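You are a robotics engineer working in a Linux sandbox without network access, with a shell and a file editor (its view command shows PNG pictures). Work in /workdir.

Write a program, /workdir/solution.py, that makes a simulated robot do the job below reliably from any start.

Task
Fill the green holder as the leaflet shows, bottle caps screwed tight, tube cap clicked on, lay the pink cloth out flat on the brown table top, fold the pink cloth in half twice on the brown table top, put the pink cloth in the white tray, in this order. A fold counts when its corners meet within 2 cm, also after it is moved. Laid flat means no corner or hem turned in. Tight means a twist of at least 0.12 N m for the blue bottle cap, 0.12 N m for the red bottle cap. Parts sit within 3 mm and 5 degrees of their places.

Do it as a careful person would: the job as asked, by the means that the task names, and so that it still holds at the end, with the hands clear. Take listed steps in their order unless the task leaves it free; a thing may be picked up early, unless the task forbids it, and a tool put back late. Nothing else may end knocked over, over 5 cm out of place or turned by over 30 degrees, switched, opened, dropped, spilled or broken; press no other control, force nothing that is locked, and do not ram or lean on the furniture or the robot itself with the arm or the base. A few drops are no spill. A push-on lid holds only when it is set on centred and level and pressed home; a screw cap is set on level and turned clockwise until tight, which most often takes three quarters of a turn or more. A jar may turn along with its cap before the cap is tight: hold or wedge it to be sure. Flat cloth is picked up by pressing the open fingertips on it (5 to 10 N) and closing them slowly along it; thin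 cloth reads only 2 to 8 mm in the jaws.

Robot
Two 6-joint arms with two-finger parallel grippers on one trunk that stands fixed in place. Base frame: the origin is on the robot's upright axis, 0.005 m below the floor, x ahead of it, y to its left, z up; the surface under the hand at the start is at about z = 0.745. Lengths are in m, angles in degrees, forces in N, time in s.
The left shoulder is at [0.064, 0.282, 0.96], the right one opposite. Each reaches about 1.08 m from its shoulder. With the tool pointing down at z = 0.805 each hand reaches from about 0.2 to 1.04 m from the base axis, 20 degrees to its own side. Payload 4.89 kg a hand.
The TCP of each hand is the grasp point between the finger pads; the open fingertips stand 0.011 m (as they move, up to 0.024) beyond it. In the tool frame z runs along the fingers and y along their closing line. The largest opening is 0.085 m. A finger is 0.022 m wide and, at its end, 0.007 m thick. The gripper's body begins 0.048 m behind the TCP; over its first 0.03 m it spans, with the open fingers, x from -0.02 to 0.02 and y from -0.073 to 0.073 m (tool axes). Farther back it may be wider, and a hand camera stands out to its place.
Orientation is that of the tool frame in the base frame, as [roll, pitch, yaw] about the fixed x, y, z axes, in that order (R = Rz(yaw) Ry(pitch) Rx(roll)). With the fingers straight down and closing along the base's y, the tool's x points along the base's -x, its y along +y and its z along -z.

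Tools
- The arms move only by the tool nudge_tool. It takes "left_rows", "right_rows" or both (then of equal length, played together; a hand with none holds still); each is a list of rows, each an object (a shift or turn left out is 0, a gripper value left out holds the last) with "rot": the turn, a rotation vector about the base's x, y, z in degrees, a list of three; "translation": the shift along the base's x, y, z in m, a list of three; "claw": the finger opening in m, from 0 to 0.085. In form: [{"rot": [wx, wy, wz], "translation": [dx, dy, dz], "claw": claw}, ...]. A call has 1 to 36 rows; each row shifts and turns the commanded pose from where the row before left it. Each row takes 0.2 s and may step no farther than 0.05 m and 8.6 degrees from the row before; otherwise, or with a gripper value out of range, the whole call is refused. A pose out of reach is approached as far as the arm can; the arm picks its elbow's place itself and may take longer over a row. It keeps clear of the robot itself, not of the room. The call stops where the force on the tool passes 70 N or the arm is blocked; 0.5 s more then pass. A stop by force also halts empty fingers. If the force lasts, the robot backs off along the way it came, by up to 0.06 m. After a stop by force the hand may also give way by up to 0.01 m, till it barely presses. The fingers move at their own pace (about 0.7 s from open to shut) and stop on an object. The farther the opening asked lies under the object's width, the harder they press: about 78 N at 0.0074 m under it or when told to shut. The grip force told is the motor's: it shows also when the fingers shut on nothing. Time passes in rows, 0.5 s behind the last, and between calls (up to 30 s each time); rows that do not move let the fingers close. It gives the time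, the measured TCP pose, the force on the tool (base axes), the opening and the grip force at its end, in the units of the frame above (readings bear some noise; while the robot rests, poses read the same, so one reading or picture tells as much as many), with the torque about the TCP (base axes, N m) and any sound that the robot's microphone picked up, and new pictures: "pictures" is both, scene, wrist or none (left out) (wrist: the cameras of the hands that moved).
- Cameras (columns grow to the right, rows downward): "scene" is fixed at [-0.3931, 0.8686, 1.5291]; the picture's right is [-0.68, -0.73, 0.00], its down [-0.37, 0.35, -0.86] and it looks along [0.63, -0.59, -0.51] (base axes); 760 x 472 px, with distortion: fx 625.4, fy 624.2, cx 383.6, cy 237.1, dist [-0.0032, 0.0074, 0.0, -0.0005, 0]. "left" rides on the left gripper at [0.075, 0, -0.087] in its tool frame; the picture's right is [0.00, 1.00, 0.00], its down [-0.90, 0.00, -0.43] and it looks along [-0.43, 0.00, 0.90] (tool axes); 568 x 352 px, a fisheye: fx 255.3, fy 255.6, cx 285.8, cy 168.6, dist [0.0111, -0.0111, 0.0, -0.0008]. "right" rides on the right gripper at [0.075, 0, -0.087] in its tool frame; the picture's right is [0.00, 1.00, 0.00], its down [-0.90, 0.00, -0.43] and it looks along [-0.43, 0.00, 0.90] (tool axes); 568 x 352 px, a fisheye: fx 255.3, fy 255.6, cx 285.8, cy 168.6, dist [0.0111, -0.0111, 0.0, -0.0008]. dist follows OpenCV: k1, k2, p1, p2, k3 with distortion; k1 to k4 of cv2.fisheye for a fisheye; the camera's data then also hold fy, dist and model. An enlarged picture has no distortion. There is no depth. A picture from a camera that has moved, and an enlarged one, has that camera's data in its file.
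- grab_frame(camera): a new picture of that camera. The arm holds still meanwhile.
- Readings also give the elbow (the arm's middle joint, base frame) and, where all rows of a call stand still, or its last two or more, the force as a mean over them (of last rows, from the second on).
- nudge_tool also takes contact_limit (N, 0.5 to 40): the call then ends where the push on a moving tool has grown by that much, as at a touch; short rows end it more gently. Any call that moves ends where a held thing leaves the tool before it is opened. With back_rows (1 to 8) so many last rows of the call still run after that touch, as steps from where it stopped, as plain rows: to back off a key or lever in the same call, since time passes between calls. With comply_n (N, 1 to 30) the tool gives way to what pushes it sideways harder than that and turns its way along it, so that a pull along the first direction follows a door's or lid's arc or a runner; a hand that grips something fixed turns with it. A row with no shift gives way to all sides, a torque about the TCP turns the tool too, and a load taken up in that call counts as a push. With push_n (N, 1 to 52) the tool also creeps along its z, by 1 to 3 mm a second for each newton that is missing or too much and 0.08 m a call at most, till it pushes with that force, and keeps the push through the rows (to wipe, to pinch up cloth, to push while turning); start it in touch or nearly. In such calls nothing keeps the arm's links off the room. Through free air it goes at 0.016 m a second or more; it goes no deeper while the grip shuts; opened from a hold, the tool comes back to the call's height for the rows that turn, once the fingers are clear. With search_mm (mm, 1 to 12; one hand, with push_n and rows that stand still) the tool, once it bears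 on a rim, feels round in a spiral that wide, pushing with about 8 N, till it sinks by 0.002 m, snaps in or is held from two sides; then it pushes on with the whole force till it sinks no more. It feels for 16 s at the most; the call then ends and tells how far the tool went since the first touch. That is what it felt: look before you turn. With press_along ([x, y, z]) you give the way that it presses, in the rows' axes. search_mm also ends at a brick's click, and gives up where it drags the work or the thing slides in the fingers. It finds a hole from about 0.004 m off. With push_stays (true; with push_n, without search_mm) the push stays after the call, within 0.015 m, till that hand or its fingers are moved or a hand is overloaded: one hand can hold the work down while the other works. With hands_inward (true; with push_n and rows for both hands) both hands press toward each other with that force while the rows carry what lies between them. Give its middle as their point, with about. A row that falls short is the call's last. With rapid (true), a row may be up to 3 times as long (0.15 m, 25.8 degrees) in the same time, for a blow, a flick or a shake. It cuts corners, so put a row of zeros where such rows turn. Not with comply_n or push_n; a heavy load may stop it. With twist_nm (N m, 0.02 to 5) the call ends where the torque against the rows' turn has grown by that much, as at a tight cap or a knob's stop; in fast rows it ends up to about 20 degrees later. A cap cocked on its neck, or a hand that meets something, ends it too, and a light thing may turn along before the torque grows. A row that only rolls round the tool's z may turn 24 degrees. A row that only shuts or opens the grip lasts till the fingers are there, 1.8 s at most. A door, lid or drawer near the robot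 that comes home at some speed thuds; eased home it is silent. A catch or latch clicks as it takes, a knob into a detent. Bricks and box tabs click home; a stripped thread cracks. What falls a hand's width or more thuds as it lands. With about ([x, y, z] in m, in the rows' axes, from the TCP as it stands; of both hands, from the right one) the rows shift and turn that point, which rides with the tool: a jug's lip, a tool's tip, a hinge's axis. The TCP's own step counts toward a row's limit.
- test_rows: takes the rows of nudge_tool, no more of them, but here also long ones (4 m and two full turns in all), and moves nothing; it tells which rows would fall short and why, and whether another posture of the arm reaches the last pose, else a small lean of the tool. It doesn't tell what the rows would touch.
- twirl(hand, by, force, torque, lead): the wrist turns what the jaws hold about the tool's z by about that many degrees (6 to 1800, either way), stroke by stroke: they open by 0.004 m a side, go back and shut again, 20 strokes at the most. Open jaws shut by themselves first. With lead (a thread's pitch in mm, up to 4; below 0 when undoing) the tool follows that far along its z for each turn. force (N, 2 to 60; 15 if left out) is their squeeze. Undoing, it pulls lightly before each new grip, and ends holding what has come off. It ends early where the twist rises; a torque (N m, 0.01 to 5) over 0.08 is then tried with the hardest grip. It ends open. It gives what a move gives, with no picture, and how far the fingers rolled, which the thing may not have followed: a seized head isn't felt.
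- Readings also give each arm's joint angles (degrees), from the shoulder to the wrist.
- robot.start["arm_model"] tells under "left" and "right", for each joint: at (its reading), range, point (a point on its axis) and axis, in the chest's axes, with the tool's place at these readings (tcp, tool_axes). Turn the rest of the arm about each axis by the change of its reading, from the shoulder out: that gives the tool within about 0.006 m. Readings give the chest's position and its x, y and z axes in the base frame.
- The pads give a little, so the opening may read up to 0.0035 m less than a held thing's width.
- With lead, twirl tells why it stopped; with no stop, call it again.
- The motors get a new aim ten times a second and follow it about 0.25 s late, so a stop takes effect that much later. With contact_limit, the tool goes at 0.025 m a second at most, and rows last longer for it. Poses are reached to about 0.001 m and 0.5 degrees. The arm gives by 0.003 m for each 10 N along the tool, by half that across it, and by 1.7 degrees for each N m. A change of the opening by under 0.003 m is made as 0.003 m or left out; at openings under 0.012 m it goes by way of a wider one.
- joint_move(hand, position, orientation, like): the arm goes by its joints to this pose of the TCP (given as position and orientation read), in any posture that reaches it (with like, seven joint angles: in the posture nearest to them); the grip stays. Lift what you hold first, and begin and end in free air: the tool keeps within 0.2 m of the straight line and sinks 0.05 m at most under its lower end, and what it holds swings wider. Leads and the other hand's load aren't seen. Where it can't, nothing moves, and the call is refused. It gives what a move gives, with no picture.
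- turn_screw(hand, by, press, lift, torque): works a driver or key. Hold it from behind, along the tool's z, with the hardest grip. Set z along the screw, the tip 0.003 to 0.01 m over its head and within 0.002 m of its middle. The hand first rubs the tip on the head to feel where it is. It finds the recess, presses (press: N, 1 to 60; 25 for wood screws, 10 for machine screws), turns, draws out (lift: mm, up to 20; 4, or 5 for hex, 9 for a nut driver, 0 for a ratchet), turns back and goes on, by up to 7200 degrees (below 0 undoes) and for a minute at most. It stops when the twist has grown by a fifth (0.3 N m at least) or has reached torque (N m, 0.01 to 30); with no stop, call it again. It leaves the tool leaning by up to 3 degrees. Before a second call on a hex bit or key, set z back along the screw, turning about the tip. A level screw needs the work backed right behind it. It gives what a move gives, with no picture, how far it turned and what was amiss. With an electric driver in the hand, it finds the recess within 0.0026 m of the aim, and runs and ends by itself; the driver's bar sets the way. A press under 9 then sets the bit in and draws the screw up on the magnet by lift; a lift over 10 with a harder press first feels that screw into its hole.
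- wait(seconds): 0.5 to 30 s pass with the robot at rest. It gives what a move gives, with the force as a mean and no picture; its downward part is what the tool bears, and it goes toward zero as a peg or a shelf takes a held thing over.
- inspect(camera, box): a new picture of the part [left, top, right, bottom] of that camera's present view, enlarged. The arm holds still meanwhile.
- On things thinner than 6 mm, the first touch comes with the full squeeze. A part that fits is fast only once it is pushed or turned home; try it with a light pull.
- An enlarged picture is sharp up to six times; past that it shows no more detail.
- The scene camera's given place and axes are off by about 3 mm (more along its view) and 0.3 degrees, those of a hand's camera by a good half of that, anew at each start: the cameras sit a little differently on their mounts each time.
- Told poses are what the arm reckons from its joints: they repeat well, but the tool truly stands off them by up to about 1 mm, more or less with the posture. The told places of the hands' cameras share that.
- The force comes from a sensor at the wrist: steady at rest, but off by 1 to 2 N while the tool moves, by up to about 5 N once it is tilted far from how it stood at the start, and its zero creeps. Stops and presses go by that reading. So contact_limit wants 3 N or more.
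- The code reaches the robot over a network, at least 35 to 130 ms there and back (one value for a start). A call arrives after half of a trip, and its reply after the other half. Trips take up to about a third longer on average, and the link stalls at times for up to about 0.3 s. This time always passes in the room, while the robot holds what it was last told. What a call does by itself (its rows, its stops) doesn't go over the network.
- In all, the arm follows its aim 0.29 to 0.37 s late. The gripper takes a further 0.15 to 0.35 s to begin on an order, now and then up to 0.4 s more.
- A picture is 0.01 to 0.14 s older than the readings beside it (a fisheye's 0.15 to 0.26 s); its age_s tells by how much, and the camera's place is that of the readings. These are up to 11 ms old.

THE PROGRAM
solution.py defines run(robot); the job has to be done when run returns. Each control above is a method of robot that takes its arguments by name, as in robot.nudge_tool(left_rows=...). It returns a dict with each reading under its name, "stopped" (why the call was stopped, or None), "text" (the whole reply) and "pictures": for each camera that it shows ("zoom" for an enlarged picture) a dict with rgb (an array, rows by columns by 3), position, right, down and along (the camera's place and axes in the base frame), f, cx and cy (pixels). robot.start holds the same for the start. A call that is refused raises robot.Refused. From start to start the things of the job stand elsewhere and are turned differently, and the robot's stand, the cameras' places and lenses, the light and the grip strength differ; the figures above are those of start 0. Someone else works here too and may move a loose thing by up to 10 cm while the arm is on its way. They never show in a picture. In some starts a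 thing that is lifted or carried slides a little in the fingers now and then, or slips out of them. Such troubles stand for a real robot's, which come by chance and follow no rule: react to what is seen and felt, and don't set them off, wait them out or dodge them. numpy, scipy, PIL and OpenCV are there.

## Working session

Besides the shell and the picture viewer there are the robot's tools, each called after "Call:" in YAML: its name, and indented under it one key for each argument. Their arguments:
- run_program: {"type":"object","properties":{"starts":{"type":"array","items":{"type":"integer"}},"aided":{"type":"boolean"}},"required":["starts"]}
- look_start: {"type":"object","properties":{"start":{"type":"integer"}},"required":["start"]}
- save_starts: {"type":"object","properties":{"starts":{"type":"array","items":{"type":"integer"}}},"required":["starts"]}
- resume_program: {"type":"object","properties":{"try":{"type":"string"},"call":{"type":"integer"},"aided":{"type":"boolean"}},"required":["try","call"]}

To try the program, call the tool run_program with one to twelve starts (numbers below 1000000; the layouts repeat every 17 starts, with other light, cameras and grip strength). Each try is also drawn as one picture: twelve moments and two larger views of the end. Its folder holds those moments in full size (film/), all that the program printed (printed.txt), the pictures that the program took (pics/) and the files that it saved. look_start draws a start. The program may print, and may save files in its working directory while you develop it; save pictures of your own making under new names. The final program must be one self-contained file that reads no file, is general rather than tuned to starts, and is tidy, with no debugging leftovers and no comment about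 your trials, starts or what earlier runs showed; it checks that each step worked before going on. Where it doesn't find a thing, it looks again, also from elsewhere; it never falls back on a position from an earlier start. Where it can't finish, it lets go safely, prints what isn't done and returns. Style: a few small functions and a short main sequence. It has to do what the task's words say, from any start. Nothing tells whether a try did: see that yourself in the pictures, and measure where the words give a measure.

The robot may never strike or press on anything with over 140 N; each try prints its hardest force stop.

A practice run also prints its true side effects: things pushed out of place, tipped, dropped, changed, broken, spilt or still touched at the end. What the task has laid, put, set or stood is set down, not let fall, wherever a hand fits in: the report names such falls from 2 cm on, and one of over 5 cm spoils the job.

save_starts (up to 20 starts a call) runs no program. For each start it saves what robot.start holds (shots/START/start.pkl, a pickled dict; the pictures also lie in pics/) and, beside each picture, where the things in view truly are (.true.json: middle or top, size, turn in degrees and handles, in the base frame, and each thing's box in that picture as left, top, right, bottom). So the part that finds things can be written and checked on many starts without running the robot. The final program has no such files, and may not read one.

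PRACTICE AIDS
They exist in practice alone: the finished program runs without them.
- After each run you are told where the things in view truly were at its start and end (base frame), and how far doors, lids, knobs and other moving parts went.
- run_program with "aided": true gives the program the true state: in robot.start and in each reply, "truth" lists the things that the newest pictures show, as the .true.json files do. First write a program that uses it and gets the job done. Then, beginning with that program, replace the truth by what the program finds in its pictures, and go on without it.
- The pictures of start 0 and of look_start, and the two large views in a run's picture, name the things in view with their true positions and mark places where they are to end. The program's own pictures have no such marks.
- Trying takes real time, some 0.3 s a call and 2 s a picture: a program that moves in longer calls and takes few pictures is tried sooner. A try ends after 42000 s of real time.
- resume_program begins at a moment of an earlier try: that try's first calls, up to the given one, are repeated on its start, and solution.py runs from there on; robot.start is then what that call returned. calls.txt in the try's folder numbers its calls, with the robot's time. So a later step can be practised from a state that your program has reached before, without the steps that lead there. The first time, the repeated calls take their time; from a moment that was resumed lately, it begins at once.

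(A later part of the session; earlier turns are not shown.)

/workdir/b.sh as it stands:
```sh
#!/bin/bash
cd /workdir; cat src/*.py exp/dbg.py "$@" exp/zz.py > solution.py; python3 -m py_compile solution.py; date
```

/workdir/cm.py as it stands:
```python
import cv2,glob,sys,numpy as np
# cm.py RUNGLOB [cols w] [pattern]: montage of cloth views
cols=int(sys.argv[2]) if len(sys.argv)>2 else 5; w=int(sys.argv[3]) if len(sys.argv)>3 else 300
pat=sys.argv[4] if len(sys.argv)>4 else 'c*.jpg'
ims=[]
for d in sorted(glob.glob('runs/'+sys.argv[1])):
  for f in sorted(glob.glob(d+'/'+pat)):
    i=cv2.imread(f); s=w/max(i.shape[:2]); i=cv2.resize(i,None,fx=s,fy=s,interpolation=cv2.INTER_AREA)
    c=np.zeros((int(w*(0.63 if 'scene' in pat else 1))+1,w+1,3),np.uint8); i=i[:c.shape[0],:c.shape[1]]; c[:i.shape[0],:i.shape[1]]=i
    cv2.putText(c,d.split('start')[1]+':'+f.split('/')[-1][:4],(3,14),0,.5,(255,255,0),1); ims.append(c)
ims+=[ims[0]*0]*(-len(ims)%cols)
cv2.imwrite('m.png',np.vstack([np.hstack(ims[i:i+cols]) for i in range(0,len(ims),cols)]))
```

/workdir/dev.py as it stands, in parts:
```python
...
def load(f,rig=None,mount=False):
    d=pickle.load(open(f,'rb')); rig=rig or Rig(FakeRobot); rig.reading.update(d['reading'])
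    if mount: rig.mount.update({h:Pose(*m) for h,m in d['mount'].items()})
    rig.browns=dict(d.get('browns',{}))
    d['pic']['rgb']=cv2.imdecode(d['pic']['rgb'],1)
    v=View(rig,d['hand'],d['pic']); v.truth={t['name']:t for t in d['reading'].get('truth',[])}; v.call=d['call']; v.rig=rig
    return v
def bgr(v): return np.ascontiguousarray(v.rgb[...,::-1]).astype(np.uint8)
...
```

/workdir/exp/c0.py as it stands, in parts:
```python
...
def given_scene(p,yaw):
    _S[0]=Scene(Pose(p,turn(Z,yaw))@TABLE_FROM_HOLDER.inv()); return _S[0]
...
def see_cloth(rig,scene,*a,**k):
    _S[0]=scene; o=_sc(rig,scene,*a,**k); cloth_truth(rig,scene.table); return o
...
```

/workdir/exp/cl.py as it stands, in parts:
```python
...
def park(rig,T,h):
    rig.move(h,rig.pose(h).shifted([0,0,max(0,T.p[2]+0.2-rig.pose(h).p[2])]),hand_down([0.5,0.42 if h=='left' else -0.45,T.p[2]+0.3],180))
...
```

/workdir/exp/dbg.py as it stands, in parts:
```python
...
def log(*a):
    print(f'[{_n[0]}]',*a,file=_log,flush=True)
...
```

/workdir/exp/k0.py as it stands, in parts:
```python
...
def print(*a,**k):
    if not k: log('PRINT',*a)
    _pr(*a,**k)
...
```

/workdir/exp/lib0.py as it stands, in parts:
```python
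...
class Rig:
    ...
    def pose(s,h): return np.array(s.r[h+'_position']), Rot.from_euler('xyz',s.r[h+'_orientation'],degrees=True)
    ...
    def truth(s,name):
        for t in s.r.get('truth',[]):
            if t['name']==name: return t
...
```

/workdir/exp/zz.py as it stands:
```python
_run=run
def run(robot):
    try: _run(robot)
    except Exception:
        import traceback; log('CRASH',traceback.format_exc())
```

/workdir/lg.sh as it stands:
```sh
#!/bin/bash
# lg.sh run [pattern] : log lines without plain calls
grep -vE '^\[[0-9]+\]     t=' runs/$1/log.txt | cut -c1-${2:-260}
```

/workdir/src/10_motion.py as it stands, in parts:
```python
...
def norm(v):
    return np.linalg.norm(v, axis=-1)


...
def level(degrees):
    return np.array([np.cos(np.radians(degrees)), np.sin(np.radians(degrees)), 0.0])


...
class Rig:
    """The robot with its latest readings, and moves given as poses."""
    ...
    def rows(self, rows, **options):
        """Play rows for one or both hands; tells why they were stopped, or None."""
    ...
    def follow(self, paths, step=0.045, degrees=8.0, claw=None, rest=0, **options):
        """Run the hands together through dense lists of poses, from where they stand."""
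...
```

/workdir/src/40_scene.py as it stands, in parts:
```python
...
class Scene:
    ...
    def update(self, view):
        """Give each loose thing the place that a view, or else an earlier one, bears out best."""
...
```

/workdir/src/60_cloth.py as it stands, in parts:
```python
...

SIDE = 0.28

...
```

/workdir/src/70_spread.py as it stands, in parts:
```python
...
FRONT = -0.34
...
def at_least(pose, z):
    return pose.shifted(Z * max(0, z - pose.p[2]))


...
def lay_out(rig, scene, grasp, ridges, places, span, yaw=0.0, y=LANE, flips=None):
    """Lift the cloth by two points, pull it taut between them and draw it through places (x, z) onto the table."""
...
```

View /workdir/m.png

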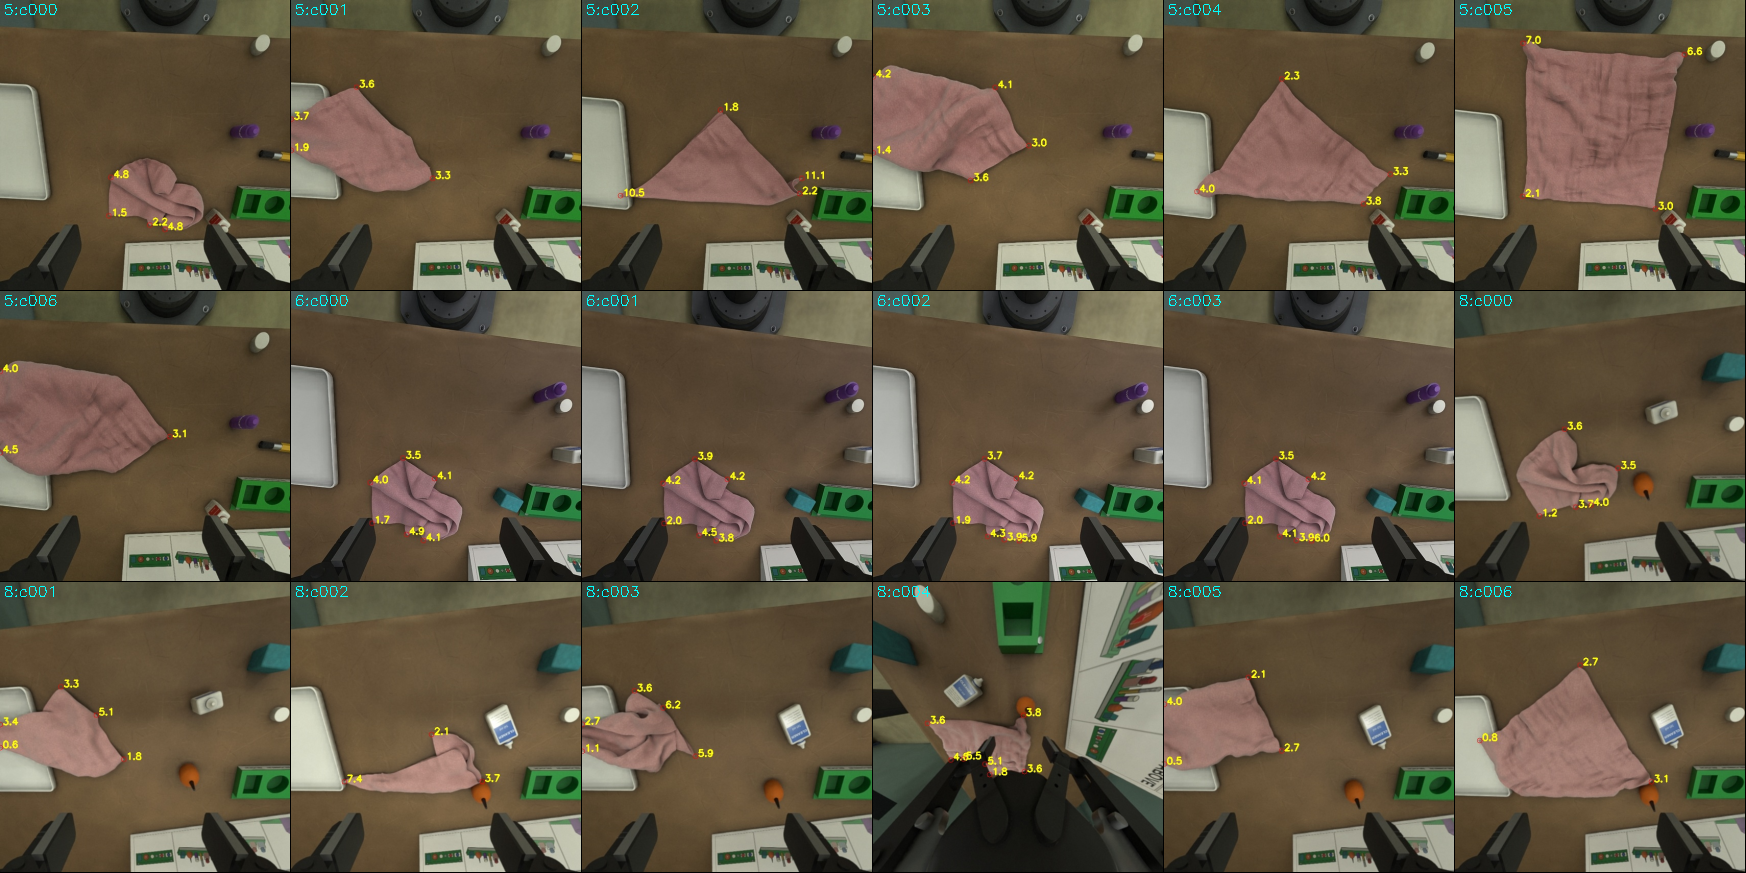

